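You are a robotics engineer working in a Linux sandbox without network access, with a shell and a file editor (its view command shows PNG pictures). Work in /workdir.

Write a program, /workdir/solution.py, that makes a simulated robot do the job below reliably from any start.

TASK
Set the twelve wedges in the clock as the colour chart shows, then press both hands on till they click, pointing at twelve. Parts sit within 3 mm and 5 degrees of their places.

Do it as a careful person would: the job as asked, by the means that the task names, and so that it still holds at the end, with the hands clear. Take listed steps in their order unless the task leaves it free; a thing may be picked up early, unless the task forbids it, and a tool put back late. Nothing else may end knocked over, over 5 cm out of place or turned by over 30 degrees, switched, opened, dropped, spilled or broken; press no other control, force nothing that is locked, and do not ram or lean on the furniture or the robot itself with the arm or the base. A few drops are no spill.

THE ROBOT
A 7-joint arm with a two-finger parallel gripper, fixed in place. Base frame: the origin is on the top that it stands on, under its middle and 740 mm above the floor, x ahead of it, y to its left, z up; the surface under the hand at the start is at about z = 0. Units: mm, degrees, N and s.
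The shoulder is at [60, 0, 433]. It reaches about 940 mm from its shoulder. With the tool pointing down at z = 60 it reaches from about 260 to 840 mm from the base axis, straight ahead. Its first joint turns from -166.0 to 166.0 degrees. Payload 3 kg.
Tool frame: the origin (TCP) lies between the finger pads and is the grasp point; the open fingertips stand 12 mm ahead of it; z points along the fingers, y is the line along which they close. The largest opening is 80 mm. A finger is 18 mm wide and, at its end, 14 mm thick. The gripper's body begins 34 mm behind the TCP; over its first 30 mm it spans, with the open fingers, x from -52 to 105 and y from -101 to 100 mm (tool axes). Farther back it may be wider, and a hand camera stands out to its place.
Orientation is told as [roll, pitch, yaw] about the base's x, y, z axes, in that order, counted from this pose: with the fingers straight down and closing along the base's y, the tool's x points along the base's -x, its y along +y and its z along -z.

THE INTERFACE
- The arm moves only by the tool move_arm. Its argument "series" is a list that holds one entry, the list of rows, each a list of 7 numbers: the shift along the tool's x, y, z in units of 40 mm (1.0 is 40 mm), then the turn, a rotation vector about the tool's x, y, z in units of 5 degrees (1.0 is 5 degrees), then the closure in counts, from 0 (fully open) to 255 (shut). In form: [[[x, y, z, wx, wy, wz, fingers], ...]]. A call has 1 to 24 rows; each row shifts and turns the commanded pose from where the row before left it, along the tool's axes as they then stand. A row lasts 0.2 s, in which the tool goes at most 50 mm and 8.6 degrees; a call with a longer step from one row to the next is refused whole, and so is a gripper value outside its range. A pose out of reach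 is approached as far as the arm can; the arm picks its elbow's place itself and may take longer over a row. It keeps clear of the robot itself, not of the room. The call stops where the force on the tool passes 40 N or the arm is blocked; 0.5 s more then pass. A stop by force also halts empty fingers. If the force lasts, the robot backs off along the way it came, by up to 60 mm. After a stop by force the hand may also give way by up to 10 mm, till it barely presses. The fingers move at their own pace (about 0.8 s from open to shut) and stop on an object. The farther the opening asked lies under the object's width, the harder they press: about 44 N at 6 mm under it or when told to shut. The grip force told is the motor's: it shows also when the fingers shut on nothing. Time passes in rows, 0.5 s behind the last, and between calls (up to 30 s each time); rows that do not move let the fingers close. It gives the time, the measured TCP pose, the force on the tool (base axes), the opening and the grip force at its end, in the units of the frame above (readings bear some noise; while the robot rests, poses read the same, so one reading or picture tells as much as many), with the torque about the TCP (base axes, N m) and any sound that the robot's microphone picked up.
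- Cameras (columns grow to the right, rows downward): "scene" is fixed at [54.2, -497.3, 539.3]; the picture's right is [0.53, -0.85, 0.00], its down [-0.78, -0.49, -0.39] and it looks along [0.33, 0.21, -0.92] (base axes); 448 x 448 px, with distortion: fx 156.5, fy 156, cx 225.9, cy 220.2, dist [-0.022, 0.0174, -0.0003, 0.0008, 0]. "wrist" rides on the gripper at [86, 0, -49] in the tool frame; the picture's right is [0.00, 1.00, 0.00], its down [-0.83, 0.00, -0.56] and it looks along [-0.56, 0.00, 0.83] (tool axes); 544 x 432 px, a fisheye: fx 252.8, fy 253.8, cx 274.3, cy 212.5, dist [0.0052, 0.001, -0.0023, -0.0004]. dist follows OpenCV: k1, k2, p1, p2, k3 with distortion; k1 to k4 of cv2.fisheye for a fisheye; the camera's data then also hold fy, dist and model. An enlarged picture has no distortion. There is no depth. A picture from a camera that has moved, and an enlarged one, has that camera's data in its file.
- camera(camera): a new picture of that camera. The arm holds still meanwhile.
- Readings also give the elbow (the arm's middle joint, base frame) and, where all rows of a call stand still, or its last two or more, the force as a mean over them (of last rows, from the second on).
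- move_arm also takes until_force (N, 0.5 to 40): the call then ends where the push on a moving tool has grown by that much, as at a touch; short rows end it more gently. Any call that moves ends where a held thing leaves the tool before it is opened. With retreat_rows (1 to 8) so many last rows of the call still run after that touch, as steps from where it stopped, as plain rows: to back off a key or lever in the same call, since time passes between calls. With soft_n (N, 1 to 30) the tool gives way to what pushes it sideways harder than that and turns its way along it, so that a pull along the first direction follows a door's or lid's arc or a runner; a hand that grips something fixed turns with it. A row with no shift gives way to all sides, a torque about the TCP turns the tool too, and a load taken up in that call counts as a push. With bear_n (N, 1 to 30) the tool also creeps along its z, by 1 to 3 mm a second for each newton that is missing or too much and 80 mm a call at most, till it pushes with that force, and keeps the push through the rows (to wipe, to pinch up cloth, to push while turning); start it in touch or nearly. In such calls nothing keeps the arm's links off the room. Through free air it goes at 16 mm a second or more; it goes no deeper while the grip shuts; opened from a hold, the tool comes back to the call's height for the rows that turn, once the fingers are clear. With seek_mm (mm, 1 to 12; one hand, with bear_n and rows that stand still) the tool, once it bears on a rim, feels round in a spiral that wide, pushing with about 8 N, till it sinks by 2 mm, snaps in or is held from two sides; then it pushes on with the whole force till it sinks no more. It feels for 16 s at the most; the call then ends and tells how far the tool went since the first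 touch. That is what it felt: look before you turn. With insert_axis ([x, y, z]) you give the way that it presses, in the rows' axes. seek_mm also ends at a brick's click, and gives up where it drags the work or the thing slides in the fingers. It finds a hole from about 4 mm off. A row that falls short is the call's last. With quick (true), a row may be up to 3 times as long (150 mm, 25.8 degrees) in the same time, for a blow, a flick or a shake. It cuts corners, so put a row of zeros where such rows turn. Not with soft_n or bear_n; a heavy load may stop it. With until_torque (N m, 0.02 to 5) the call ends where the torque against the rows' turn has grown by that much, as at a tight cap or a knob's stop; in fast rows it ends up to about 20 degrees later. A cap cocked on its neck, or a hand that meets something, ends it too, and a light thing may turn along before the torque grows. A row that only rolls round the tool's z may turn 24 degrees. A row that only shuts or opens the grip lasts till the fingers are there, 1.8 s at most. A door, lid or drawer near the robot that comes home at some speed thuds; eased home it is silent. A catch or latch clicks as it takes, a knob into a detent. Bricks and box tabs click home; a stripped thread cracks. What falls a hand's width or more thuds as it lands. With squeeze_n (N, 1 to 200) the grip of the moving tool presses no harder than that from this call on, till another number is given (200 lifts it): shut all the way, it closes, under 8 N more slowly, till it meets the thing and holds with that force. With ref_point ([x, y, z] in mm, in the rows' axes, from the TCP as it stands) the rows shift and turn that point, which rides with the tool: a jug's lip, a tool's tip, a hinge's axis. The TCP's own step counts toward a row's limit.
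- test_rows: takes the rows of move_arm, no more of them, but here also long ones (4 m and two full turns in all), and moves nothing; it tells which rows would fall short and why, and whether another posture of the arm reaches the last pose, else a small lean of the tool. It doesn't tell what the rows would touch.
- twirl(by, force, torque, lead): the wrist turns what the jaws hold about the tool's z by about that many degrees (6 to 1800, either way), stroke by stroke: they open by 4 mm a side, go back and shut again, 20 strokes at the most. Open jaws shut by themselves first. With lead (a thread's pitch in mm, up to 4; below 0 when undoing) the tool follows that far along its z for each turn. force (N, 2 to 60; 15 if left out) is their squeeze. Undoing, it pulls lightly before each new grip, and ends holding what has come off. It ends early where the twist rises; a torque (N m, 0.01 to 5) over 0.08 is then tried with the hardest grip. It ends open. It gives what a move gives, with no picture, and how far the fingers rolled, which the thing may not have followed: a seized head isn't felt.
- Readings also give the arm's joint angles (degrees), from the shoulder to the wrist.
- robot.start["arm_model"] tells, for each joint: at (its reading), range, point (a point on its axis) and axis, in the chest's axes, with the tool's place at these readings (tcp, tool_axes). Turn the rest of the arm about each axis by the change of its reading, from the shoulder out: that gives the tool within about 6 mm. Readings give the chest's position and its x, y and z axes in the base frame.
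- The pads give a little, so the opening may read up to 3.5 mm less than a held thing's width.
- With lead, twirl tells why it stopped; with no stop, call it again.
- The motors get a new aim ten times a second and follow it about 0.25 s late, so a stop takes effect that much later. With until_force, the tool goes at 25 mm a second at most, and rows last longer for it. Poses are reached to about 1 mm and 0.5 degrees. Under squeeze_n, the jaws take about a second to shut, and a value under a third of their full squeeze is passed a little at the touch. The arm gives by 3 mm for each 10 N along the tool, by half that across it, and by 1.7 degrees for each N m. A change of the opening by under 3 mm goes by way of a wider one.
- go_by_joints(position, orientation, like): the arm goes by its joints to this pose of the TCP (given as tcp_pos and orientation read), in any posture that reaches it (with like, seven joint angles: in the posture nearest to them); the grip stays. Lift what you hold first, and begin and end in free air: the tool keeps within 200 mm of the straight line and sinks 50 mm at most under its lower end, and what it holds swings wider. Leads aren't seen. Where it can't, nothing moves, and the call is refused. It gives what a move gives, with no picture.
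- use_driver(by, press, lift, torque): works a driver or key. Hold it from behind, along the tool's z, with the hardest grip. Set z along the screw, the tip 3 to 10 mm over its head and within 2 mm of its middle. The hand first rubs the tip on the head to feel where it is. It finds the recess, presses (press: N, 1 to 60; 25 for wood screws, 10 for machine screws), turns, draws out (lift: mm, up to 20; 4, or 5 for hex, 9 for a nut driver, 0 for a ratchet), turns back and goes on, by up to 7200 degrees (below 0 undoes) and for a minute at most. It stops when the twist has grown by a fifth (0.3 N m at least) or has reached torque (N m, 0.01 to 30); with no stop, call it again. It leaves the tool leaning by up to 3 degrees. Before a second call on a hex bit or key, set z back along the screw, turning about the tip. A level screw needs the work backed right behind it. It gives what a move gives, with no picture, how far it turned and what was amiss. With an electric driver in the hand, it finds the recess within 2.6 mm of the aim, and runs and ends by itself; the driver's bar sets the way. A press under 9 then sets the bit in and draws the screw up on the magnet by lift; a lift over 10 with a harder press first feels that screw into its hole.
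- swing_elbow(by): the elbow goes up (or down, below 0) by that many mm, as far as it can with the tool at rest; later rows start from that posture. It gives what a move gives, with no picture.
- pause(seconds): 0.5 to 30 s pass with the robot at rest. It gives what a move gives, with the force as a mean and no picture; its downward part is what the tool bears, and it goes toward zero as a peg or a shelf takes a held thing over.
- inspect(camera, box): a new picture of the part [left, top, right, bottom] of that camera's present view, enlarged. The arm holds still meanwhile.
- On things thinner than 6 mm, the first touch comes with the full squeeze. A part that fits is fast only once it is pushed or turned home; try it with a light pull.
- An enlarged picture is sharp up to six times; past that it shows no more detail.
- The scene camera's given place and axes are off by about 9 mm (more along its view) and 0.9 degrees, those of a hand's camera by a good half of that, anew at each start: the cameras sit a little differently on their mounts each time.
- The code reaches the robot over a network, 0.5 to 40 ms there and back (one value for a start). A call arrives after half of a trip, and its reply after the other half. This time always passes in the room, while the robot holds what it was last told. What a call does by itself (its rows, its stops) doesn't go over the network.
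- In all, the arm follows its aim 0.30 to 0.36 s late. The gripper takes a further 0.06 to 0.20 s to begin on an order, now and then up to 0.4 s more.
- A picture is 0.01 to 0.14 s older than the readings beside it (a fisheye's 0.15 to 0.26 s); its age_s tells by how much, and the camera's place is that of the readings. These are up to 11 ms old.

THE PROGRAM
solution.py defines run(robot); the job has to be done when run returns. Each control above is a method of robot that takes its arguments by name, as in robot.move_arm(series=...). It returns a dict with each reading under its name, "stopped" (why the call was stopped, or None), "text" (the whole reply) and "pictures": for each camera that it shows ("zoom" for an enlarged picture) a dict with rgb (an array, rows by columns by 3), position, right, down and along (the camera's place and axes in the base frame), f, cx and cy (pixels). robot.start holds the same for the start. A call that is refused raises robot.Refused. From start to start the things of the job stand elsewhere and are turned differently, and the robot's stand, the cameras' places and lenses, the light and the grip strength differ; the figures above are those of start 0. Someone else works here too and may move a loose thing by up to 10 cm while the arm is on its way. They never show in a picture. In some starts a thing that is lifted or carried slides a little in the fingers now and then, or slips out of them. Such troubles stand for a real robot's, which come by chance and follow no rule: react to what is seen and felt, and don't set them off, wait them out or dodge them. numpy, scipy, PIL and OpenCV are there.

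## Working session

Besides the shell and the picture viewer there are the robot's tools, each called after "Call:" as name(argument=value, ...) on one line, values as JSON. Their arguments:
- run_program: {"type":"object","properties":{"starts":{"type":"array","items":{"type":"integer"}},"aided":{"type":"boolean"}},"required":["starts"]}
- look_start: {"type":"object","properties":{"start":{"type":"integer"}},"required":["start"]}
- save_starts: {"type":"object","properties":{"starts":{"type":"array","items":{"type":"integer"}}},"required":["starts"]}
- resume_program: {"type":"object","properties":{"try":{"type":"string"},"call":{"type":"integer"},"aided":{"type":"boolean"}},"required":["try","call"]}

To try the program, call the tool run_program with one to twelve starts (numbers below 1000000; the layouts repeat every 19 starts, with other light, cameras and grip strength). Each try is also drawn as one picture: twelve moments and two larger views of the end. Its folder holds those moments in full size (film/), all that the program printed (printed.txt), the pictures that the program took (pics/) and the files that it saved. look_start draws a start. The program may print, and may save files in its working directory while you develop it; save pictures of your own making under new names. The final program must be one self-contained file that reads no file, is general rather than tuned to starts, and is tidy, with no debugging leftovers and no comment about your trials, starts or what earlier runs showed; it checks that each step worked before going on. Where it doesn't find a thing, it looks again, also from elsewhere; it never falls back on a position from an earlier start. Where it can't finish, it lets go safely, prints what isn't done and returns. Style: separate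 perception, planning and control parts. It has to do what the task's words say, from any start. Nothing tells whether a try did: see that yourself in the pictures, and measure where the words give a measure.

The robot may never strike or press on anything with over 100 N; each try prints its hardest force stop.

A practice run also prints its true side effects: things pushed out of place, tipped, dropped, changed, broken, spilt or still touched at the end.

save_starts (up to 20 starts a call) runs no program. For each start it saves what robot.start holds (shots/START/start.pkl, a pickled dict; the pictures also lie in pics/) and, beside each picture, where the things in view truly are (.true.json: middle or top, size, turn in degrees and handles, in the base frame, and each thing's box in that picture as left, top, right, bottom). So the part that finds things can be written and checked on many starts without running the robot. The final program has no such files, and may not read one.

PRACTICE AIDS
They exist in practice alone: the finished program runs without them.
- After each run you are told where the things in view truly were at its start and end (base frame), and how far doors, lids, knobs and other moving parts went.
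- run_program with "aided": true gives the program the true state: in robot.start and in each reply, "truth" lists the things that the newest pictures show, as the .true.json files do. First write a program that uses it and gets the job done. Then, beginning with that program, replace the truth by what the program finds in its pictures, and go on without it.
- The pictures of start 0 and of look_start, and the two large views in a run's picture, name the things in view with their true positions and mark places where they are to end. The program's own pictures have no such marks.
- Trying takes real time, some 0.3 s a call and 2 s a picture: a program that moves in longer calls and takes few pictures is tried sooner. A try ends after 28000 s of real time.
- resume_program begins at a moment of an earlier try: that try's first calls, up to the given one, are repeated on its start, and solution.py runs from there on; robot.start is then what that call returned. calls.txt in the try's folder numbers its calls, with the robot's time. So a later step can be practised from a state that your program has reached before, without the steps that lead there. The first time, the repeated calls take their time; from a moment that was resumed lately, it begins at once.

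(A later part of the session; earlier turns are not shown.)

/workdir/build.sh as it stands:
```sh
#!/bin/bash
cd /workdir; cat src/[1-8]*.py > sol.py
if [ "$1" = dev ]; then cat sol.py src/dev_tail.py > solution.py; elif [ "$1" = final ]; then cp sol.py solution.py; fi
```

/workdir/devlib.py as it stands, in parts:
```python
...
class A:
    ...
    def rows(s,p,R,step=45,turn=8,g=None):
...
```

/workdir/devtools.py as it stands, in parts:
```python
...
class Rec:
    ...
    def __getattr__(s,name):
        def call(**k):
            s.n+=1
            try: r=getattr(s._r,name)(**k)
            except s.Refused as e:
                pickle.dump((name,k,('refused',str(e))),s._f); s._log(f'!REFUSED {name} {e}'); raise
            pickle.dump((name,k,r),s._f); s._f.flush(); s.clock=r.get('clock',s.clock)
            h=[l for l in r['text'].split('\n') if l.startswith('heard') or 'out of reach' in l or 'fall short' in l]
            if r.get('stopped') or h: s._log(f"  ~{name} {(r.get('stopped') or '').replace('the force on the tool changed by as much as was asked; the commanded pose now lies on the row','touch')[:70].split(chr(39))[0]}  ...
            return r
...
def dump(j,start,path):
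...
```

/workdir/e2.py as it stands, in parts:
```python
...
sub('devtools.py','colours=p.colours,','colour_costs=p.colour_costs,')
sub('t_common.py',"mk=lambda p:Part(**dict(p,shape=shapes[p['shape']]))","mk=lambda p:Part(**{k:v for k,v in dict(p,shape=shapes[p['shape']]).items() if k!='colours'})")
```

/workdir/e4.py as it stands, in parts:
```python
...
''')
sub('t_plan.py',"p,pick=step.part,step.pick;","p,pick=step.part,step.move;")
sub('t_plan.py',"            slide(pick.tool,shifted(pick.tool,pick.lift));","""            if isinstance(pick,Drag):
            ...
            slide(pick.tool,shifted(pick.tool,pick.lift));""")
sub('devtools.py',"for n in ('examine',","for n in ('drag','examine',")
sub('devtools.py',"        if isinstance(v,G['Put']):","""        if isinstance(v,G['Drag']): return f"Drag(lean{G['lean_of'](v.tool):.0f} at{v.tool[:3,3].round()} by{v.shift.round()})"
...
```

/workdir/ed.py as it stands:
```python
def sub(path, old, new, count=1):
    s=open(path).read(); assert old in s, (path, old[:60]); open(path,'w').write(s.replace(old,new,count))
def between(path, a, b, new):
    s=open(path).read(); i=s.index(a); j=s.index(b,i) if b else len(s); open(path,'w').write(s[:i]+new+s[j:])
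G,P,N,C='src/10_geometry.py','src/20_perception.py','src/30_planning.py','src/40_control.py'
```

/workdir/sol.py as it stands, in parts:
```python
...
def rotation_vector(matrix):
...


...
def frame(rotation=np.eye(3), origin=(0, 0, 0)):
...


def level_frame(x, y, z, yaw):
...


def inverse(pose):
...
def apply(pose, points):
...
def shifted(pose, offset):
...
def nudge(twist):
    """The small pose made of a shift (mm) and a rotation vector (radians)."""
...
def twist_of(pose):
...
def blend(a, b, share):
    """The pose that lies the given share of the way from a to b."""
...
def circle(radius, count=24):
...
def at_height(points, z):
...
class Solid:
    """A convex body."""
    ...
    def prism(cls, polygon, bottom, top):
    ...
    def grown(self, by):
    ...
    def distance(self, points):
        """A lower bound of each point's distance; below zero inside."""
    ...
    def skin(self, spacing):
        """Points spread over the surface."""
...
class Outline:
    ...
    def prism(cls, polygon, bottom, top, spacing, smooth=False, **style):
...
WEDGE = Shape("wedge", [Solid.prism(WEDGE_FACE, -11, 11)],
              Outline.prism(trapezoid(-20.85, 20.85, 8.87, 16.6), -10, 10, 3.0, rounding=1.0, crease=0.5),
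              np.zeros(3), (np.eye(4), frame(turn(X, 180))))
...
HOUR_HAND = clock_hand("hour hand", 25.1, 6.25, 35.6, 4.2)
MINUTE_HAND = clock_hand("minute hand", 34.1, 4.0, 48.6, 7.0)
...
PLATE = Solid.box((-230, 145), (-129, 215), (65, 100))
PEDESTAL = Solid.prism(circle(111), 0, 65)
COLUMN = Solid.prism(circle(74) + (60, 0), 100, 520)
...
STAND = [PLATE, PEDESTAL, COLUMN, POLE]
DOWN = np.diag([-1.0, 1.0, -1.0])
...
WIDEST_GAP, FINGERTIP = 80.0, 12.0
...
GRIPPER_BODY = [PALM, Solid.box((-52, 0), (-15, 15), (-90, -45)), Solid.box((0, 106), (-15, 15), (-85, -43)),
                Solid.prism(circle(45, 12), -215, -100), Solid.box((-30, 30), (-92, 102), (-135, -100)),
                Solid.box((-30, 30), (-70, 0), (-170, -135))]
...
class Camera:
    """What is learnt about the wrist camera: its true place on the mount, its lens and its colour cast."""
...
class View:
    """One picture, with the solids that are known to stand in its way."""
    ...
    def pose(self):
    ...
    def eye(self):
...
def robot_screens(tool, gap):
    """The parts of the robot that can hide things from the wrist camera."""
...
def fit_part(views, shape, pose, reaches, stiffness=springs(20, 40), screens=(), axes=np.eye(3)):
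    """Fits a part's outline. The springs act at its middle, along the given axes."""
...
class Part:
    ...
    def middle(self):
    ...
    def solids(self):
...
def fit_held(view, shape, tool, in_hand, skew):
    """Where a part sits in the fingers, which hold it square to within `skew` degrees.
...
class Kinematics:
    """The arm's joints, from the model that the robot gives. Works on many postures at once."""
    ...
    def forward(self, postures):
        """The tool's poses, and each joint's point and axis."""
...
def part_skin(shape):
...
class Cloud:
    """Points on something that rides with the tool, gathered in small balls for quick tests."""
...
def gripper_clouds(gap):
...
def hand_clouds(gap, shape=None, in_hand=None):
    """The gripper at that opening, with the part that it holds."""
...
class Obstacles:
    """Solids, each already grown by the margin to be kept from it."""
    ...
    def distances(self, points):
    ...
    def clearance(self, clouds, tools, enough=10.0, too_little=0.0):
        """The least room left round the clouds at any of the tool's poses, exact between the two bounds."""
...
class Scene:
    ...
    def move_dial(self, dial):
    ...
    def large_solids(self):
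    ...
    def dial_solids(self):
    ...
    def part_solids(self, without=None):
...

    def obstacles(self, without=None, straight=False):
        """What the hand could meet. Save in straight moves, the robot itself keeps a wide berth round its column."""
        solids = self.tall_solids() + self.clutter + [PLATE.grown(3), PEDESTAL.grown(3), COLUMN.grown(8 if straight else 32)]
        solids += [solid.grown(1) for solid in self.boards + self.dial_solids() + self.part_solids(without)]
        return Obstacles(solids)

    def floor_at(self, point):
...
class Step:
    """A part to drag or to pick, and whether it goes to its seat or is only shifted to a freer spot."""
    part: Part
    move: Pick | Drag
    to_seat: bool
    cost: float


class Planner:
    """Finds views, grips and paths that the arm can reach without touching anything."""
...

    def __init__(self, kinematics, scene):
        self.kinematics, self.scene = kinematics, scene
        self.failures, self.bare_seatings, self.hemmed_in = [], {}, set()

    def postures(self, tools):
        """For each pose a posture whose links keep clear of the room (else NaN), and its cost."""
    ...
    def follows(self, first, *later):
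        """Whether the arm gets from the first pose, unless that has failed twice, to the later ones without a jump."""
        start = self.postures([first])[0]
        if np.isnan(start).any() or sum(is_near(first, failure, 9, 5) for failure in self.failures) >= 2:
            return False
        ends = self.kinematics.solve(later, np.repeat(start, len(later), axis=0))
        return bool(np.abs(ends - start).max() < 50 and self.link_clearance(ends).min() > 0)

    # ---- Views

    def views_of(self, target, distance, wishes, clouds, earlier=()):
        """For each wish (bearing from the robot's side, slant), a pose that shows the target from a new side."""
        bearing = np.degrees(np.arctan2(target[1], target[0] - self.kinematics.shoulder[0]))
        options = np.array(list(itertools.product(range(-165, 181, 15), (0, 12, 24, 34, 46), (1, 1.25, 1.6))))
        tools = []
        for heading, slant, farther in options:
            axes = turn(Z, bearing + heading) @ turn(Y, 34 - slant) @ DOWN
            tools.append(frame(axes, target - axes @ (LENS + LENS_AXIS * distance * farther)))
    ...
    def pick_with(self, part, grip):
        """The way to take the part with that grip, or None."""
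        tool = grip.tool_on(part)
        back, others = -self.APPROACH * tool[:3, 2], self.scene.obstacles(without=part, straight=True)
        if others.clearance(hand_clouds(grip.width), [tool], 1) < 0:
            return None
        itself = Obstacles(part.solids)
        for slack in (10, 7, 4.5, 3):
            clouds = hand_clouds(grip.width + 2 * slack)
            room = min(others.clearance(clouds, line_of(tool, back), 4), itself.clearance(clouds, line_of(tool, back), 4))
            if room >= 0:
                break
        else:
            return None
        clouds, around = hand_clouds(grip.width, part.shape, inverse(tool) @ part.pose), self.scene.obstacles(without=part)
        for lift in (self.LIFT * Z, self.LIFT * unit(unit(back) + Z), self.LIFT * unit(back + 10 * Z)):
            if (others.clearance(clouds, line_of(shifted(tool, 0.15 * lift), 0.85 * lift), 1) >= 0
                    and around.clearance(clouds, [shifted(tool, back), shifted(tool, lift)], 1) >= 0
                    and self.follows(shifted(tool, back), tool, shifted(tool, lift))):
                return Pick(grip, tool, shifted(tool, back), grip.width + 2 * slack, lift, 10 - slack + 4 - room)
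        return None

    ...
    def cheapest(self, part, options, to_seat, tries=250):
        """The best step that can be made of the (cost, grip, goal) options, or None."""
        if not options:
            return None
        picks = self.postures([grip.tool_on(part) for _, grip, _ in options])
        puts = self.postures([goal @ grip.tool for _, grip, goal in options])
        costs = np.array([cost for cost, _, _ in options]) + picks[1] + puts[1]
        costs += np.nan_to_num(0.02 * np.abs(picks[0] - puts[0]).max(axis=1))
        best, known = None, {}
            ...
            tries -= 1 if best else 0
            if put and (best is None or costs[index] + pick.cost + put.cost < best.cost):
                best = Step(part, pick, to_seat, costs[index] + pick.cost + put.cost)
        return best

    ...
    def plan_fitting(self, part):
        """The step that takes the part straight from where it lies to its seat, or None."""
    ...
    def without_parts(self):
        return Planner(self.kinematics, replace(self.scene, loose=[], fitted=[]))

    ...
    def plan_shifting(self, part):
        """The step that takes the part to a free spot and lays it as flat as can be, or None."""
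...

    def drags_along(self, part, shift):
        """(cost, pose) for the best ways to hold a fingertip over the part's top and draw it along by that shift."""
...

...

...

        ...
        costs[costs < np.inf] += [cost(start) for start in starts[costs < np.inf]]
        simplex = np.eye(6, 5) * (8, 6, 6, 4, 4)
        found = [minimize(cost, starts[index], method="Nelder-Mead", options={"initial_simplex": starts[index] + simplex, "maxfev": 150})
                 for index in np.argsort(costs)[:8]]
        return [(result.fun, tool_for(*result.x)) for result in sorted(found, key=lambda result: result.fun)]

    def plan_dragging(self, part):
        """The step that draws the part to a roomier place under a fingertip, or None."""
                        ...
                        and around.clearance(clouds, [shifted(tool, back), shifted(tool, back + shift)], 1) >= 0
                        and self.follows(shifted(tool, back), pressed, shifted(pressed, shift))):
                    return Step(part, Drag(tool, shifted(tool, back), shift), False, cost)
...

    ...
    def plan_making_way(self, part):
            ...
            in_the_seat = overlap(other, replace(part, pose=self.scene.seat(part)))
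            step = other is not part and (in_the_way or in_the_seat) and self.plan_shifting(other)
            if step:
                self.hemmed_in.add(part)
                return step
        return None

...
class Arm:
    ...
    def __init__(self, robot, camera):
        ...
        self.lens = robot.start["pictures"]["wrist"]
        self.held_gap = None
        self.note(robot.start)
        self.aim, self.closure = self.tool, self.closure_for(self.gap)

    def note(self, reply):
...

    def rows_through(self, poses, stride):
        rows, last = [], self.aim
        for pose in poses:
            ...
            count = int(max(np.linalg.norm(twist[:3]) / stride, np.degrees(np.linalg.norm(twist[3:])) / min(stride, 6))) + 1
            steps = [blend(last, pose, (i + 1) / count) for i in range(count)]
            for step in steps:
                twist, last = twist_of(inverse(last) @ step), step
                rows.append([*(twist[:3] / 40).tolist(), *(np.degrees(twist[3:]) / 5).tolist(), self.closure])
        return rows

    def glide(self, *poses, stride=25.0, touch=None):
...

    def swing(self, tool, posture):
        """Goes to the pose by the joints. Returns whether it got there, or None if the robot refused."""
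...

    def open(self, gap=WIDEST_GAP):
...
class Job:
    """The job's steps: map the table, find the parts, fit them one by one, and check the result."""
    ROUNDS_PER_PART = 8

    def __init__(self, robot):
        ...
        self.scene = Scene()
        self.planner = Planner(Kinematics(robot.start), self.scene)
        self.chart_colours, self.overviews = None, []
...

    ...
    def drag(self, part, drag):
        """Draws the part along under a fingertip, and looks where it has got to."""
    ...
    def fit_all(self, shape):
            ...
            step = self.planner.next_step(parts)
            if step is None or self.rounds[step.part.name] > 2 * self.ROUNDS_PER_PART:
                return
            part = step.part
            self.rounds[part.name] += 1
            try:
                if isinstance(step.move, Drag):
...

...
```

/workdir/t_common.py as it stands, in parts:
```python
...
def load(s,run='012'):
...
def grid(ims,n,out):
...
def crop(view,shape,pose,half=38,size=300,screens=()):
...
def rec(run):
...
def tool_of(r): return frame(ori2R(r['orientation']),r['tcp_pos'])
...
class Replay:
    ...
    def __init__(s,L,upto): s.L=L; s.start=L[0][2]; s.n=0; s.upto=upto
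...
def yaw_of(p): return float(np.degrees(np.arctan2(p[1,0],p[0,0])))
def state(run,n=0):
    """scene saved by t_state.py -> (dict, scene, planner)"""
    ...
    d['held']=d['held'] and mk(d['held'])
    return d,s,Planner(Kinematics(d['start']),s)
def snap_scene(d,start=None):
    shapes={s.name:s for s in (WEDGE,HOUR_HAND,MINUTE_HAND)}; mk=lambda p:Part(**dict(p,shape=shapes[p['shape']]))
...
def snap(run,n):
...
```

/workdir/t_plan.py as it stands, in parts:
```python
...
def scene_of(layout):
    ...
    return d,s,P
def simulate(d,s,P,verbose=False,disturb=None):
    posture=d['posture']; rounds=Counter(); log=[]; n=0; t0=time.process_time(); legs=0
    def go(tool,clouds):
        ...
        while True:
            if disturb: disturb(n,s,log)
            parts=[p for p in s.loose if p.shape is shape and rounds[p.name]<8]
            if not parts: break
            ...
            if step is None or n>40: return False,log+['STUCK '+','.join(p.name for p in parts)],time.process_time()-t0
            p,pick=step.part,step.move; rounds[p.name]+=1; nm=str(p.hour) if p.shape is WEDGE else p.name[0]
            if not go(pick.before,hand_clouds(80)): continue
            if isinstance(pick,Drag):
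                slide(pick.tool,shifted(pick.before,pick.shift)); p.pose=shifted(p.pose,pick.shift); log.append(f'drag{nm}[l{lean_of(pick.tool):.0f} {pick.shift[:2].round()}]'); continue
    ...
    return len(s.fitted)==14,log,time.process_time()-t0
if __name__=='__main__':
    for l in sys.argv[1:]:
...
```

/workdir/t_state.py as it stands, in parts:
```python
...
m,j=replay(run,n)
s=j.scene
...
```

```bash
cd /workdir && cat > t_x.py <<'E'
from t_common import *
L=rec('027_start50'); t=tool_of(L[3][2]); print(np.array(L[4][1]['series']).round(2))
names=['palm','back','cam','link7','pilot','pilot2','fing']
cl=[Cloud(s.skin(5.)) for s in GRIPPER_BODY]+[gripper_clouds(80)[1]]
for d in (0,39,55):
    tt=t@frame(origin=d*Z); print(d,tt[:3,3].round(),sorted((round(float(Obstacles([ob]).clearance([k],[tt],40,-40)),1),n,on) for k,n in zip(cl,names) for ob,on in((PLATE,'plate'),(COLUMN,'col'),(PEDESTAL,'ped')))[:4])
print(apply(tt,GRIPPER_BODY[2].corners).round()); print(apply(tt,[(13,101,-34),(22,102,-75)]).round())
out=pickle.load(open('runs/028_start50/probe.pkl','rb'))
for t,c,q,txt in out:
    p=np.concatenate([apply(t,k.points) for k in cl]); near=p[(p[:,2]>103)&(p[:,0]<150)&(p[:,1]>-129)]
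    if len(near) and c>3: print('no clear' not in txt,round(c),near.min(0).round(),near.max(0).round())
E
python t_x.py | head -60
```

```text
[[[-0.    0.    0.46  0.    0.    0.    0.  ]
  [ 0.    0.    0.46  0.    0.    0.    0.  ]
  [-0.    0.    0.46  0.    0.    0.    0.  ]
  [-0.09 -0.04  0.07  0.    0.    0.    0.  ]]]
0 [220.  54.  91.] [(35.1, 'cam', 'col'), (38.3, 'fing', 'plate'), (40.0, 'back', 'col'), (40.0, 'back', 'ped')]
39 [196.  75.  68.] [(16.0, 'fing', 'plate'), (19.8, 'palm', 'plate'), (20.4, 'cam', 'col'), (32.1, 'cam', 'plate')]
55 [187.  84.  59.] [(11.3, 'palm', 'plate'), (15.3, 'fing', 'plate'), (17.2, 'cam', 'col'), (22.6, 'cam', 'plate')]
[[231.  25. 104.]
 [206.  48.  79.]
 [244.  50. 114.]
 [219.  73.  89.]
 [159.  30. 181.]
 [134.  53. 156.]
 [171.  55. 191.]
 [146.  78. 166.]]
[[241. 151. 123.]
 [260. 130. 154.]]
True 7 [ -26. -129.  119.] [   6. -116.  142.]
True 3 [101. 222. 104.] [149. 259. 125.]
True 10 [139. 145. 130.] [150. 178. 154.]
True 17 [ 146. -104.  161.] [150. -78. 206.]
True 9 [113. 171. 134.] [150. 323. 231.]
True 13 [125. 187. 113.] [150. 319. 257.]
True 19 [ 77. 245. 103.] [150. 400. 191.]
True 5 [ 108. -129.  116.] [150. -93. 192.]
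False 7 [  48. -129.  118.] [ 83. -81. 178.]
True 16 [136. 233. 109.] [150. 263. 154.]
True 15 [ 95. 167. 107.] [150. 347. 257.]
True 4 [110. 177. 103.] [150. 332. 242.]
True 10 [131. 203. 126.] [150. 238. 163.]
True 13 [118. 117. 129.] [150. 157. 184.]
True 10 [  79. -129.  119.] [133. -88. 182.]
True 8 [102. 207. 103.] [150. 355. 170.]
True 4 [  47. -129.  126.] [  71. -117.  165.]
True 6 [140. 195. 115.] [150. 217. 142.]
True 7 [148. -38. 110.] [150. -32. 144.]
True 21 [122. 215. 103.] [150. 335. 228.]
True 11 [112. 131. 115.] [150. 164. 166.]
True 3 [ 128. -129.  110.] [149. -99. 162.]
True 19 [ 122. -129.  137.] [ 147. -117.  162.]
True 17 [136.  79. 143.] [150. 114. 169.]
True 17 [147.  55. 148.] [150.  69. 152.]
True 21 [133. 286. 104.] [150. 328. 129.]
True 16 [142. 172. 154.] [150. 226. 221.]
True 4 [130. -80. 106.] [150. -44. 146.]
True 4 [ -66. -129.  120.] [  73. -104.  233.]
True 8 [102. 176. 103.] [150. 364. 167.]
True 21 [146. 246. 121.] [149. 255. 133.]
True 4 [149. 228. 104.] [150. 228. 107.]
True 4 [ -98. -129.  107.] [ 62. -77. 238.]
True 7 [ 125. -123.  116.] [150. -81. 176.]
True 7 [131. 162. 104.] [150. 311. 162.]
True 19 [ 117. -129.  142.] [ 150. -111.  175.]
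True 17 [139. 212. 175.] [150. 325. 264.]
True 9 [ 117. -129.  127.] [ 150. -105.  172.]
True 12 [ 119. -112.  123.] [150. -75. 182.]
True 5 [ 84. 174. 103.] [150. 336. 237.]
True 12 [141.  67. 117.] [150.  98. 151.]
True 5 [ 135. -129.  119.] [150. -95. 198.]
True 11 [115. 220. 103.] [150. 295. 177.]
```

```bash
cd /workdir && cat > e6.py <<'E'
from ed import *
sub(N,'''    def __init__(self, kinematics, scene):
        self.kinematics, self.scene = kinematics, scene
        self.failures, self.bare_seatings, self.hemmed_in = [], {}, set()
''','''    def __init__(self, kinematics, scene, can_reach):
        self.kinematics, self.scene, self.can_reach = kinematics, scene, can_reach
        self.failures, self.bare_seatings, self.hemmed_in = [], {}, set()
''')
sub(N,'''    # ---- Views
''','''    def is_allowed(self, *tools):
        """Close by its stand the robot has the last word on where its hand may go."""
        return all(Obstacles(STAND).clearance(hand_clouds(WIDEST_GAP), [tool], 25) >= 25 or self.can_reach(tool) for tool in tools)

    # ---- Views
''')
sub(N,'''            if put and (best is None or costs[index] + pick.cost + put.cost < best.cost):
                best = Step(part, pick, to_seat, costs[index] + pick.cost + put.cost)
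''','''            cost = costs[index] + pick.cost + put.cost if put else np.inf
            if cost < (best.cost if best else np.inf) and self.is_allowed(pick.tool, put.tool):
                best = Step(part, pick, to_seat, cost)
''')
sub(N,"replace(self.scene, loose=[], fitted=[]))","replace(self.scene, loose=[], fitted=[]), self.can_reach)")
sub(N,'''and self.follows(shifted(tool, back), pressed, shifted(pressed, shift))):''','''and self.follows(shifted(tool, back), pressed, shifted(pressed, shift)) and self.is_allowed(pressed)):''')
sub(N,'''        simplex = np.eye(6, 5) * (8, 6, 6, 4, 4)
        found = [minimize(cost, starts[index], method="Nelder-Mead", options={"initial_simplex": starts[index] + simplex, "maxfev": 150})
                 for index in np.argsort(costs)[:8]]
''','''        simplex, found = np.eye(6, 5) * (8, 6, 6, 4, 4), []
        while len(found) < 10 and costs.min() < np.inf:
            start = starts[costs.argmin()]
            found.append(minimize(cost, start, method="Nelder-Mead", options={"initial_simplex": start + simplex, "maxfev": 150}))
            costs[np.abs(starts - start).max(axis=1) < 15] = np.inf
''')
sub(C,'''    def rows_through(self, poses, stride):
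''','''    def row_from(self, start, end):
        twist = twist_of(inverse(start) @ end)
        return [*(twist[:3] / 40).tolist(), *(np.degrees(twist[3:]) / 5).tolist(), self.closure]

    def rows_through(self, poses, stride):
''')
sub(C,'''            steps = [blend(last, pose, (i + 1) / count) for i in range(count)]
            for step in steps:
                twist, last = twist_of(inverse(last) @ step), step
                rows.append([*(twist[:3] / 40).tolist(), *(np.degrees(twist[3:]) / 5).tolist(), self.closure])
        return rows
''','''            steps = [blend(last, pose, i / count) for i in range(count + 1)]
            rows += map(self.row_from, steps, steps[1:])
            last = pose
        return rows
''')
sub(C,'''    def swing(self, tool, posture):''','''    def can_reach(self, tool):
        """Whether the arm has a posture for that pose in which it keeps clear of the robot itself."""
        key = tool.round(2).tobytes()
        if key not in self.verdicts:
            self.verdicts[key] = "no clear posture" not in self.robot.test_rows(series=[[self.row_from(self.aim, tool)]])["text"]
        return self.verdicts[key]

    def swing(self, tool, posture):''')
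sub(C,"        self.held_gap = None\n        self.note(robot.start)","        self.held_gap, self.verdicts = None, {}\n        self.note(robot.start)")
sub(C,"Planner(Kinematics(robot.start), self.scene)","Planner(Kinematics(robot.start), self.scene, self.arm.can_reach)")
sub('t_common.py',"Planner(Kinematics(d['start']),s)","Planner(Kinematics(d['start']),s,oracle)")
sub('t_common.py',"['start']),s)\n","['start']),s,oracle)\n")
sub('t_common.py',"def state(run,n=0):","ASKED=[0]\ndef oracle(t):\n    ASKED[0]+=1; return Obstacles([COLUMN]).clearance(hand_clouds(80),[t],20)>10\ndef state(run,n=0):")
sub('devtools.py',"if r.get('stopped') or h:","if (r.get('stopped') or h) and not (name=='test_rows' and len(k['series'][0])==1 and 'no clear' not in r['text']):")
E
python e6.py && cat > x_drag.py <<'E'
arm=j.arm
for k in range(3):
    part=[p for p in j.scene.loose if p.hour==7][0]; print(part.middle.round(1),part.pose[:3,2].round(2))
    step=j.planner.plan_dragging(part)
    if step is None: break
    print(step.cost,step.move.tool[:3,3],step.move.shift)
    j.drag(part,step.move)
E
echo '{"resume":["023_start50",200],"script":"x_drag.py"}' > dev.json; ./build.sh dev; grep -n "oracle" t_common.py
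```

```text
81:def oracle(t):
89:    return d,s,Planner(Kinematics(d['start']),s,oracle)
95:    return d,s,Planner(Kinematics(pickle.load(open(f'runs/{run}/survey.pkl','rb'))['start']),s,oracle)
```

Call:
resume_program(try="023_start50", call=200, aided=true)

```text
start 50: the program ran to its end; ended at 412 s after 6 calls; force stops 0; side effects: none; picture: runs/029_start50/film.png
truly, at the start (base frame, mm): clock dial middle [270.0, 182.0, 25.0], turned 86.0 degrees; yellow wedge middle [172.0, -143.0, 16.0], turned -59.0 degrees; orange wedge middle [225.0, 399.0, 19.0], turned 105.0 degrees; red wedge middle [341.0, -260.0, 11.0], turned -11.0 degrees; pink wedge middle [308.0, 514.0, 19.0], turned -15.0 degrees; purple wedge middle [236.0, 591.0, 19.0], turned -20.0 degrees; blue wedge middle [310.0, -18.0, 19.0], turned -93.0 degrees; teal wedge middle [301.0, 410.0, 19.0], turned -102.0 degrees; green wedge middle [178.0, -36.0, 16.0], turned -83.0 degrees; brown wedge middle [233.0, 523.0, 19.0], turned 131.0 degrees; black wedge middle [293.0, -101.0, 19.0], turned 70.0 degrees; grey wedge middle [310.0, 599.0, 17.0], turned 24.0 degrees; white wedge middle [150.0, -246.0, 11.0], turned 49.0 degrees; hour hand middle [423.0, 428.0, 14.0], turned -36.0 degrees; minute hand middle [383.0, -115.0, 15.0], turned -52.0 degrees; colour chart middle [590.0, 405.0, 133.0], turned -90.0 degrees
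truly, at the end (base frame, mm): clock dial middle [269.0, 183.0, 25.0], turned 86.0 degrees; yellow wedge middle [186.0, 190.0, 31.0], turned 86.0 degrees; orange wedge middle [225.0, 399.0, 19.0], turned 105.0 degrees; red wedge middle [341.0, -260.0, 11.0], turned -11.0 degrees; pink wedge middle [308.0, 514.0, 19.0], turned -15.0 degrees; purple wedge middle [236.0, 591.0, 19.0], turned -20.0 degrees; blue wedge middle [310.0, -18.0, 19.0], turned -93.0 degrees; teal wedge middle [301.0, 410.0, 19.0], turned -102.0 degrees; green wedge middle [153.0, 49.0, 11.0], turned -110.0 degrees; brown wedge middle [233.0, 523.0, 19.0], turned 131.0 degrees; black wedge middle [293.0, -101.0, 19.0], turned 70.0 degrees; grey wedge middle [227.0, 106.0, 31.0], turned 146.0 degrees; white wedge middle [195.0, 142.0, 31.0], turned 115.0 degrees; hour hand middle [423.0, 428.0, 14.0], turned -36.0 degrees; minute hand middle [383.0, -115.0, 15.0], turned -52.0 degrees; wedge board middle [318.0, 476.0, 4.0], turned -100.0 degrees
[153.   48.5  11. ] [ 0. -0.  1.]
Not done: wedge 1, wedge 2, wedge 3, wedge 4, wedge 5, wedge 6, wedge 7, wedge 8, wedge 9, hour hand, minute hand not in place.
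calls 6 sim 412 real 13 cpu 6
```

```bash
cd /workdir && cat > t_x.py <<'E'
from t_common import *
d,s,P=snap('023_start50',200); print(P.kinematics.limits.T)
L=rec('029_start50'); here=tool_of(L[1][2])
names=['palm','back','cam','link7','pilot','pilot2','fing']
cl=[Cloud(s.skin(5.)) for s in GRIPPER_BODY]+[gripper_clouds(80)[1]]
for name,k,r in L[2:]:
    if name!='test_rows': continue
    row=np.array(k['series'][0][0]); t=here@nudge(np.r_[row[:3]*40,np.radians(row[3:6]*5)]); q=P.postures([t])[0]
    print(t[:3,3].round(),Rotation.from_matrix(t[:3,:3]@DOWN).as_euler('xyz',degrees=True).round(),q.round(),P.kinematics.forward(q)[1][0,5].round(),r['text'][-75:],sorted((round(float(Obstacles([ob]).clearance([k],[t],40,-40)),1),n,on) for k,n in zip(cl,names) for ob,on in((PLATE,'plate'),(COLUMN,'col')))[:2])
out=pickle.load(open('runs/028_start50/probe.pkl','rb'))
for t,c,q,txt in sorted(out,key=lambda o:-o[2][3])[:25]:
    if c>4: print('no clear' not in txt,round(c),t[:3,3].round(),Rotation.from_matrix(t[:3,:3]@DOWN).as_euler('xyz',degrees=True).round(),q.round())
E
python t_x.py | head -60
```

```text
[[-164.  -99. -164.    6. -164.  -33. -209.]
 [ 164.   99.  164.  174.  164.  179.  119.]]
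[187.  84.  54.] [30. 47. -4.] [[  4.  37.   1. 159.  58.  44. -41.]] [289.  23. 245.] oes with the tool turned by [-10.0, 1.0, 11.0] degrees about the base axes) [(12.6, 'palm', 'plate'), (14.9, 'fing', 'plate')]
[201.   2.  41.] [-6. 42. 31.] [[ 12.  35.  -2. 161. -44.  28.  23.]] [275.  34. 251.] does with the tool turned by [-13.0, 5.0, 6.0] degrees about the base axes) [(6.8, 'palm', 'plate'), (13.6, 'cam', 'col')]
[190.  -5.  41.] [-6. 47. 27.] [[ 11.  37.  -2. 160. -36.  32.  18.]] [278.  33. 245.] does with the tool turned by [-12.0, 6.0, 7.0] degrees about the base axes) [(5.3, 'palm', 'plate'), (10.4, 'cam', 'col')]
[218. 425. 107.] [ -0.  22. 106.] [[ 73.  30.  -0. 130. -19.  41. -17.]] [192. 420. 331.] every row is in reach [(40.0, 'back', 'col'), (40.0, 'back', 'plate')]
True 8 [ 129. -206.   55.] [  0.  10. -98.] [-87.  32.  14. 171.  15. -14.  10.]
True 12 [  28. -239.   53.] [  0.   2. -30.] [-92.  35.  -3. 171.  -0. -25. -64.]
True 10 [  36. -211.   53.] [  0.  12. -92.] [-94.  31.  -2. 171.  -1. -10.  -2.]
True 9 [241. 152.  46.] [   0.   -0. -135.] [  40.   38.   -0.  170.   -0.  -28. -185.]
True 9 [ 147. -239.   56.] [   0.    1. -155.] [-73.  34.   2. 170.   1. -24.  83.]
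True 5 [ 127. -239.   47.] [ 0.  3. 21.] [-64.  38.  -7. 169.  -2. -27. -89.]
True 6 [240. 145.  39.] [ -4.   3. -53.] [ 30.  39.   5. 169.   2. -24.  86.]
True 12 [  75. -238.   56.] [ -0.   9. -78.] [-83.  30.  -3. 169.  -1. -11.  -6.]
False 7 [201. -68.  59.] [  0.  28. -10.] [-25.  28.  -5. 169. -36.  12.  17.]
True 15 [ 128. -217.   57.] [  0.  12. -81.] [-77.  29.   3. 169.   3.  -6.   4.]
True 12 [255. 157.  47.] [  0.   4. -32.] [ 26.  37.  10. 169.   6. -23.  60.]
False 7 [  72. -160.   56.] [  0.  25. -83.] [-68.  30.  -1. 168.  46.   9. -34.]
True 10 [ 136. -158.   58.] [  0.  27. -53.] [-63.  28.  -4. 168. -22.  11.  10.]
True 5 [ 208. -153.   53.] [16. -5. 69.] [ -40.   30.   -5.  168.   -8.   -1. -107.]
True 5 [  95. -152.   55.] [  0.  32. -79.] [-77.  29.   0. 168.   2.  15.  -1.]
True 13 [ 205. -152.   32.] [ -11.   -7. -155.] [-39.  37.  -5. 168.  -3. -12. 116.]
True 5 [ 138. -216.   27.] [   0.    4. -111.] [-78.  42.   5. 168.   2. -27.  35.]
True 14 [  98. -231.   40.] [   0.    7. -130.] [-104.   40.   21.  168.   24.  -22.   22.]
```

```bash
cd /workdir && cat > e7.py <<'E'
from ed import *
sub(N,'''    def obstacles(self, without=None, straight=False):
        """What the hand could meet. Save in straight moves, the robot itself keeps a wide berth round its column."""
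''','''    def obstacles(self, without=None, berth=32):
        """What the hand could meet. Save in straight moves, the robot itself keeps a wide berth round its column."""
''')
sub(N,"COLUMN.grown(8 if straight else 32)","COLUMN.grown(berth)")
s=open(N).read().replace("straight=True","berth=8"); open(N,'w').write(s)
sub(N,'''    def drags_along(self, part, shift):''','''    def drags_along(self, part, shift, others):''')
sub(N,'''        others, clouds, body = self.scene.obstacles(without=part, berth=8), hand_clouds(WIDEST_GAP), part.solids[0]
''','''        clouds, body = hand_clouds(WIDEST_GAP), part.solids[0]
''')
sub(N,'''        others, around = self.scene.obstacles(without=part, berth=8), self.scene.obstacles()
        clouds, lanes = hand_clouds(WIDEST_GAP), self.lanes(part)
        for shift in lanes[::len(lanes) // 3 + 1]:
            for cost, pressed in self.drags_along(part, shift):
''','''        around, clouds, lanes = self.scene.obstacles(), hand_clouds(WIDEST_GAP), self.lanes(part)
        for berth, shift in itertools.product((24, 8), lanes[::len(lanes) // 2 + 1]):
            others = self.scene.obstacles(without=part, berth=berth)
            for cost, pressed in self.drags_along(part, shift, others):
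''')
E
python e7.py; ./build.sh dev; cat > t_x.py <<'E'
from t_plot import *
for d,s,P in (state('023_start43'),snap('023_start50',200),snap('023_start50',660)):
    p=[p for p in s.loose if p.hour==7][0]
    t=time.time(); st=P.plan_dragging(p); print(time.time()-t)
    m=st.move; print(st.cost,Rotation.from_matrix(m.tool[:3,:3]@DOWN).as_euler('xyz',degrees=True).round(),m.tool[:3,3].round(2),m.shift,s.obstacles(without=p,berth=8).clearance(hand_clouds(80),[shifted(m.tool,-5*Z)]),Obstacles([COLUMN]).clearance(hand_clouds(80),[m.tool],50))
E
python t_x.py
```

```text
5.137083053588867
-19.749131143403915 [   6.  -19. -159.] [200.47 -42.64  45.48] [61.08 22.23  0.  ] 8.045948308999954 32.04447523059824
5.597469091415405
-2.1507912670102085 [ 23.  48. -14.] [192.9   85.35  55.13] [32.89 11.97  0.  ] 5.517076708533054 27.047927154843165
5.320662975311279
-1.471873702299872 [  15.  -37. -172.] [184.47  -3.82  53.08] [32.89 11.97  0.  ] 5.4755575834720105 29.022765966782515
```

Call:
resume_program(try="023_start50", call=200, aided=true)

```text
start 50: the program ran to its end; ended at 441 s after 19 calls; force stops 0; side effects: none; picture: runs/030_start50/film.png
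truly, at the start (base frame, mm): clock dial middle [270.0, 182.0, 25.0], turned 86.0 degrees; yellow wedge middle [172.0, -143.0, 16.0], turned -59.0 degrees; orange wedge middle [225.0, 399.0, 19.0], turned 105.0 degrees; red wedge middle [341.0, -260.0, 11.0], turned -11.0 degrees; pink wedge middle [308.0, 514.0, 19.0], turned -15.0 degrees; purple wedge middle [236.0, 591.0, 19.0], turned -20.0 degrees; blue wedge middle [310.0, -18.0, 19.0], turned -93.0 degrees; teal wedge middle [301.0, 410.0, 19.0], turned -102.0 degrees; green wedge middle [178.0, -36.0, 16.0], turned -83.0 degrees; brown wedge middle [233.0, 523.0, 19.0], turned 131.0 degrees; black wedge middle [293.0, -101.0, 19.0], turned 70.0 degrees; grey wedge middle [310.0, 599.0, 17.0], turned 24.0 degrees; white wedge middle [150.0, -246.0, 11.0], turned 49.0 degrees; hour hand middle [423.0, 428.0, 14.0], turned -36.0 degrees; minute hand middle [383.0, -115.0, 15.0], turned -52.0 degrees; colour chart middle [590.0, 405.0, 133.0], turned -90.0 degrees
truly, at the end (base frame, mm): clock dial middle [269.0, 183.0, 25.0], turned 86.0 degrees; yellow wedge middle [186.0, 190.0, 31.0], turned 86.0 degrees; orange wedge middle [225.0, 399.0, 19.0], turned 105.0 degrees; red wedge middle [341.0, -260.0, 11.0], turned -11.0 degrees; pink wedge middle [308.0, 514.0, 19.0], turned -15.0 degrees; purple wedge middle [236.0, 591.0, 19.0], turned -20.0 degrees; blue wedge middle [310.0, -18.0, 19.0], turned -93.0 degrees; teal wedge middle [301.0, 410.0, 19.0], turned -102.0 degrees; green wedge middle [184.0, 60.0, 11.0], turned -110.0 degrees; brown wedge middle [233.0, 523.0, 19.0], turned 131.0 degrees; black wedge middle [293.0, -101.0, 19.0], turned 70.0 degrees; grey wedge middle [227.0, 106.0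, 31.0], turned 146.0 degrees; white wedge middle [195.0, 142.0, 31.0], turned 115.0 degrees; hour hand middle [423.0, 428.0, 14.0], turned -36.0 degrees; minute hand middle [383.0, -115.0, 15.0], turned -52.0 degrees; wedge board middle [318.0, 476.0, 4.0], turned -100.0 degrees
[153.   48.5  11. ] [ 0. -0.  1.]
-2.1507912670102085 [192.90170685  85.34645468  55.1280278 ] [32.88924173 11.97070502  0.        ]
[184.5  60.   11. ] [ 0. -0.  1.]
Not done: wedge 1, wedge 2, wedge 3, wedge 4, wedge 5, wedge 6, wedge 7, wedge 8, wedge 9, hour hand, minute hand not in place.
calls 19 sim 441 real 43 cpu 10
```

```bash
cd /workdir
cat > e8.py <<'E'
from ed import *
sub(N,'''    to_seat: bool
    cost: float
''','''    to_seat: bool
    cost: float
    for_sake_of: Part = None
''')
sub(N,'''            step = other is not part and (in_the_way or in_the_seat) and self.plan_shifting(other)
            if step:
                self.hemmed_in.add(part)
                return step
''','''            step = other is not part and (in_the_way or in_the_seat) and self.plan_shifting(other)
            if step:
                self.hemmed_in.add(part)
                return replace(step, for_sake_of=part)
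''')
sub(C,'''            if step is None or self.rounds[step.part.name] > 2 * self.ROUNDS_PER_PART:
                return
            part = step.part
            self.rounds[part.name] += 1
''','''            if step is None:
                return
            part = step.part
            self.rounds[(step.for_sake_of or part).name] += 1
''')
sub(C,"ROUNDS_PER_PART = 8","ROUNDS_PER_PART = 10")
sub('t_plan.py',"rounds[p.name]+=1;","rounds[(step.for_sake_of or p).name]+=1;")
sub('t_plan.py',"rounds[p.name]<8]","rounds[p.name]<10]")
sub('t_plan.py',"            if disturb: disturb(n,s,log)\n","            if until and until(): return True,log,time.process_time()-t0\n")
sub('t_plan.py',"disturb=None):","disturb=None,until=None):")
sub('t_plan.py',"            if not go(pick.before,hand_clouds(80)): continue\n","            if disturb: disturb(s,P,p,posture)\n            if not go(pick.before,hand_clouds(80)): continue\n")
E
python e8.py; ./build.sh; cat > t_sim.py <<'E'
"""python t_sim.py part|dial K LAYOUT..: random moves by the other person, offline"""
from t_plan import *
import copy
def clone(s):
    return replace(s,loose=[replace(p) for p in s.loose],fitted=[replace(p) for p in s.fitted])
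def states(l):
    f=f'v/states{l}.pkl'
    d,s,P=scene_of(l); out=[]
    ok,log,t=simulate(d,s,P,disturb=lambda s,P,p,q:out.append((clone(s),p.name,q)))
    print(l,ok,'%.0fs'%t,' '.join(log),flush=True); return d,P.kinematics,out
def moved_part(s,p,rng):
    for _ in range(30):
        a=rng.uniform(0,2*np.pi); v=rng.uniform(50,100)*np.array([np.cos(a),np.sin(a),0]); m=p.middle+v
        flat=level_frame(0,0,0,yaw_of(p.pose)+rng.normal(0,12)); z=s.floor_at(m)
        pose=shifted(flat,np.r_[m[:2],z+(11 if p.shape is WEDGE else 0)]); body=apply(pose,part_skin(p.shape))
        O=Obstacles([PEDESTAL]+s.large_solids()+s.dial_solids()+s.part_solids(without=p))
        if min(O.distances(body-k*v).min() for k in (0,.25,.5,.75))<1: continue
        if s.boards and Obstacles(s.boards).distances(body+.2*Z).min()<0: continue
        if Solid.prism(s.table,-99,99).distance(body).max()>-10 or np.hypot(*m[:2])<150: continue
        return pose
def moved_dial(s,rng):
    for _ in range(60):
        a=rng.uniform(0,2*np.pi); v=rng.uniform(50,100)*np.array([np.cos(a),np.sin(a),0]); dial=shifted(s.dial,v)
        body=apply(dial,at_height(circle(128,60),5)); O=Obstacles([PEDESTAL]+s.large_solids()+s.boards+[x for p in s.loose for x in p.solids])
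        if O.distances(body).min()>-2 and Solid.prism(s.table,-99,99).distance(body).max()<0: return dial
if __name__=='__main__':
  kind,K=sys.argv[1],int(sys.argv[2])
  for l in map(int,sys.argv[3:]):
    d,kin,S=states(l); rng=np.random.default_rng(l); tot=bad=0
    for i,(s0,name,q) in enumerate(S):
        for k in range(K if kind=='part' else K*(i%3==0)):
            s=clone(s0); P=Planner(kin,s,oracle); p=[x for x in s.loose+s.fitted if x.name==name][0]
            if kind=='part':
                pose=moved_part(s,p,rng)
                if pose is None or p in s.fitted: continue
                p.pose=pose; tot+=1; what=f'{name} at {p.middle.round()}'
                if P.plan_fitting(p): continue
            else:
                dial=moved_dial(s,rng)
                if dial is None: continue
                what=f'dial {s.dial[:2,3].round()}->{dial[:2,3].round()}'; s.move_dial(dial); tot+=1
            keep=clone(s); ok,log,t=simulate(dict(d,posture=q),s,P)
            if not ok: bad+=1; pickle.dump((dict(d,posture=q),keep),open(f'v/bad_{kind}_{l}_{i}_{k}.pkl','wb'))
            if not ok or any('drag' in x or 'NO' in x for x in log): print('  ',l,i,k,what,ok,'%.0fs'%t,' '.join(log)[:300],flush=True)
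    print('== layout',l,'bad',bad,'of',tot,flush=True)
E
mkdir -p sim && cp sol.py t_*.py sim/ && cd sim && ln -sfn ../v v && ln -sfn ../runs runs && export OMP_NUM_THREADS=1 OPENBLAS_NUM_THREADS=1 && (nohup nice python t_sim.py part 5 12 5 14 16 1 4 18 0 2 3 6 7 8 9 10 11 13 15 17 > ../v/sim_part.log 2>&1 &)
```

```text
(no output)
```

```bash
cd /workdir && cat > t_hb.py <<'E'
"""benchmark of held-part pictures"""
from t_common import *
SH={s.name:s for s in (WEDGE,HOUR_HAND,MINUTE_HAND)}
def build():
    H=pickle.load(open('v/held.pkl','rb')); out=[]
    for run in sorted({o['run'] for o in H}):
        L=rec(run); S={d['n']:d for d in pickle.load(open(f'v/hover_{run}.pkl','rb')) if d['kind']=='measure_held'}
        for o in H:
            if o['run']==run and o['k']==0:
                d=S[o['n']]; r=L[o['n']][2]['pictures']['zoom']; r=dict(r,rgb=np.asarray(r['rgb'],np.uint8))
                out.append(dict(run=run,n=o['n'],w=o['w'],true=o['true'],tilt=o['tilt'],d=d,pic=r,old=o['d'],score=o['score']))
    pickle.dump(out,open('v/hb.pkl','wb'))
def cases():
    for o in pickle.load(open('v/hb.pkl','rb')):
        d=o['d']; cam=Camera(); cam.mount,cam.lens,cam.balance=d['cam']; o['v']=View(o['pic'],cam,robot_screens(d['tool'],d['gap'])); o['shape']=SH[d['held']['shape']]; yield o
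def delta(o,ih):
    a=o['d']['in_hand']; m=o['shape'].middle
    return np.r_[apply(ih,m)-apply(a,m),rotation_vector(ih[:3,:3]@a[:3,:3].T)]
if __name__=='__main__': build()
E
python t_hb.py && cat > t_x.py <<'E'
from t_hb import *
ims=[]
for o in cases():
    if (o['run'][-2:],o['n']) in (('40',393),('47',129),('52',213)):
        d=o['d']; v=o['v']; f=fit_held(v,o['shape'],d['tool'],d['in_hand'],d['skew'])
        print(fit_part([v],o['shape'],d['tool']@d['in_hand'],()).score,f.score,delta(o,f.pose))
        ims+=[crop(v,o['shape'],d['tool']@p,half=36,size=380) for p in (d['in_hand'],f.pose)]
grid(ims[::2]+ims[1::2],3,'v/a.png')
E
python t_x.py
```

```text
0.5415746565034747 0.8361294451582774 [ -1.61  -0.02   6.29  -1.05 -36.24  -1.55]
0.5866447779163948 0.9200836897707587 [ -4.96   0.     6.78  -0.26 -40.22  -0.19]
0.4663758910937439 0.8567730206752572 [ -3.79  -0.01   4.34   0.16 -33.64  -1.83]
```

View /workdir/v/a.png

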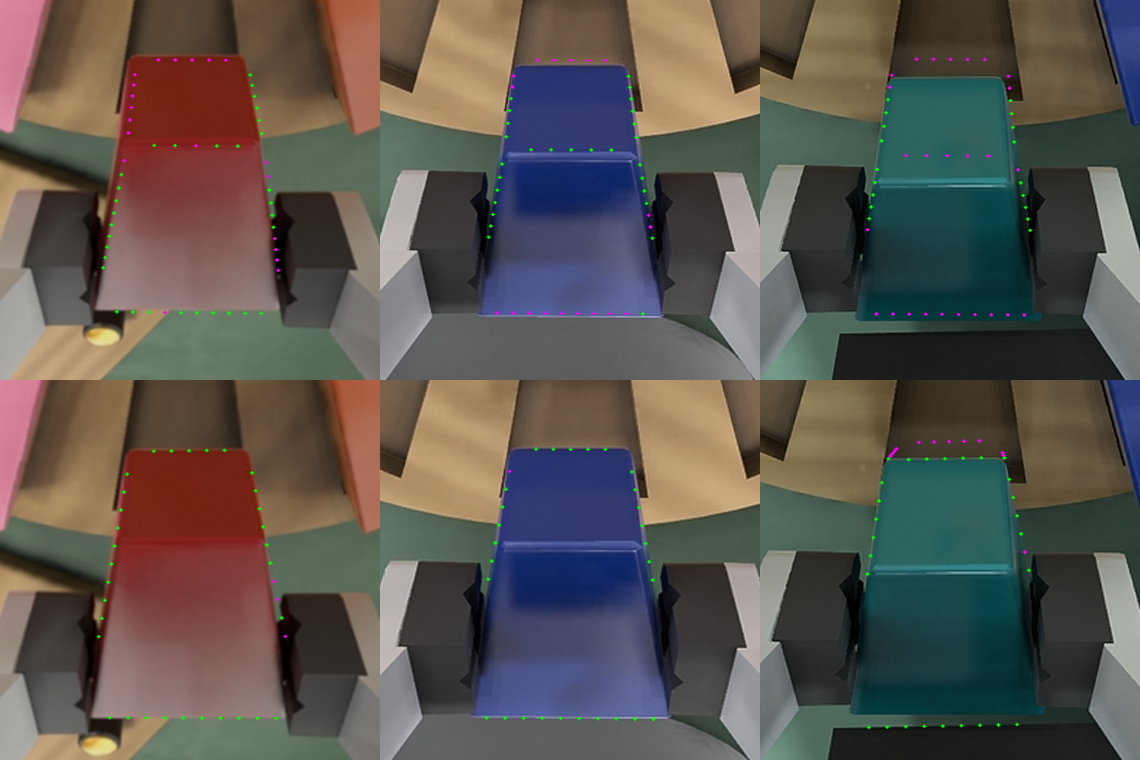

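```bash
cd /workdir && ls && cat dev.json && echo && tail -40 v/sim_part.log && ps aux | grep python | head
```

```text
__pycache__
build.sh
dev.json
devlib.py
devtools.py
e1.py
e2.py
e3.py
e4.py
e5.py
e6.py
e7.py
e8.py
ed.py
fitdial.py
fitdial2.py
mont.py
montage.py
pics
runs
shots
sim
sol.py
solution.py
src
src_018
src_023
start0
t_b.py
t_c.py
t_cal.py
t_col.py
t_col2.py
t_col3.py
t_col4.py
t_col5.py
t_col6.py
t_col7.py
t_common.py
t_dial.py
t_hands.py
t_hb.py
t_held.py
t_map.py
t_moves.py
t_parts.py
t_plan.py
t_plot.py
t_pockets.py
t_replay.py
t_scr.py
t_sim.py
t_state.py
t_survey.py
t_why.py
t_why2.py
t_why3.py
t_x.py
t_y.py
tri.py
tv.py
v
x_drag.py
x_probe.py
x_turn.py
{"resume":["023_start50",200],"script":"x_drag.py"}

12 True 50s shift12[30 w44 l33 t8 up1.0] 12s[60 23>22] 11s[77 30>30] shift7[76 w36 l46 t8 up1.0] 1 3 4 5 6 7 8 9 10 2s[66 0>0] h m
   12 0 4 wedge 12 at [ 103. -122.   11.] True 49s drag12[l62 [ -0. -65.]] shift12[18 w44 l30 t0 up1.0] 12s[58 23>22] 11s[77 30>30] shift7[76 w36 l46 t8 up1.0] 1 3 4 5 6 7 8 9 10 2s[66 0>0] h m
agent     6513  0.0  0.0   4320  2664 ?        S    23:25   0:00 grep python
```

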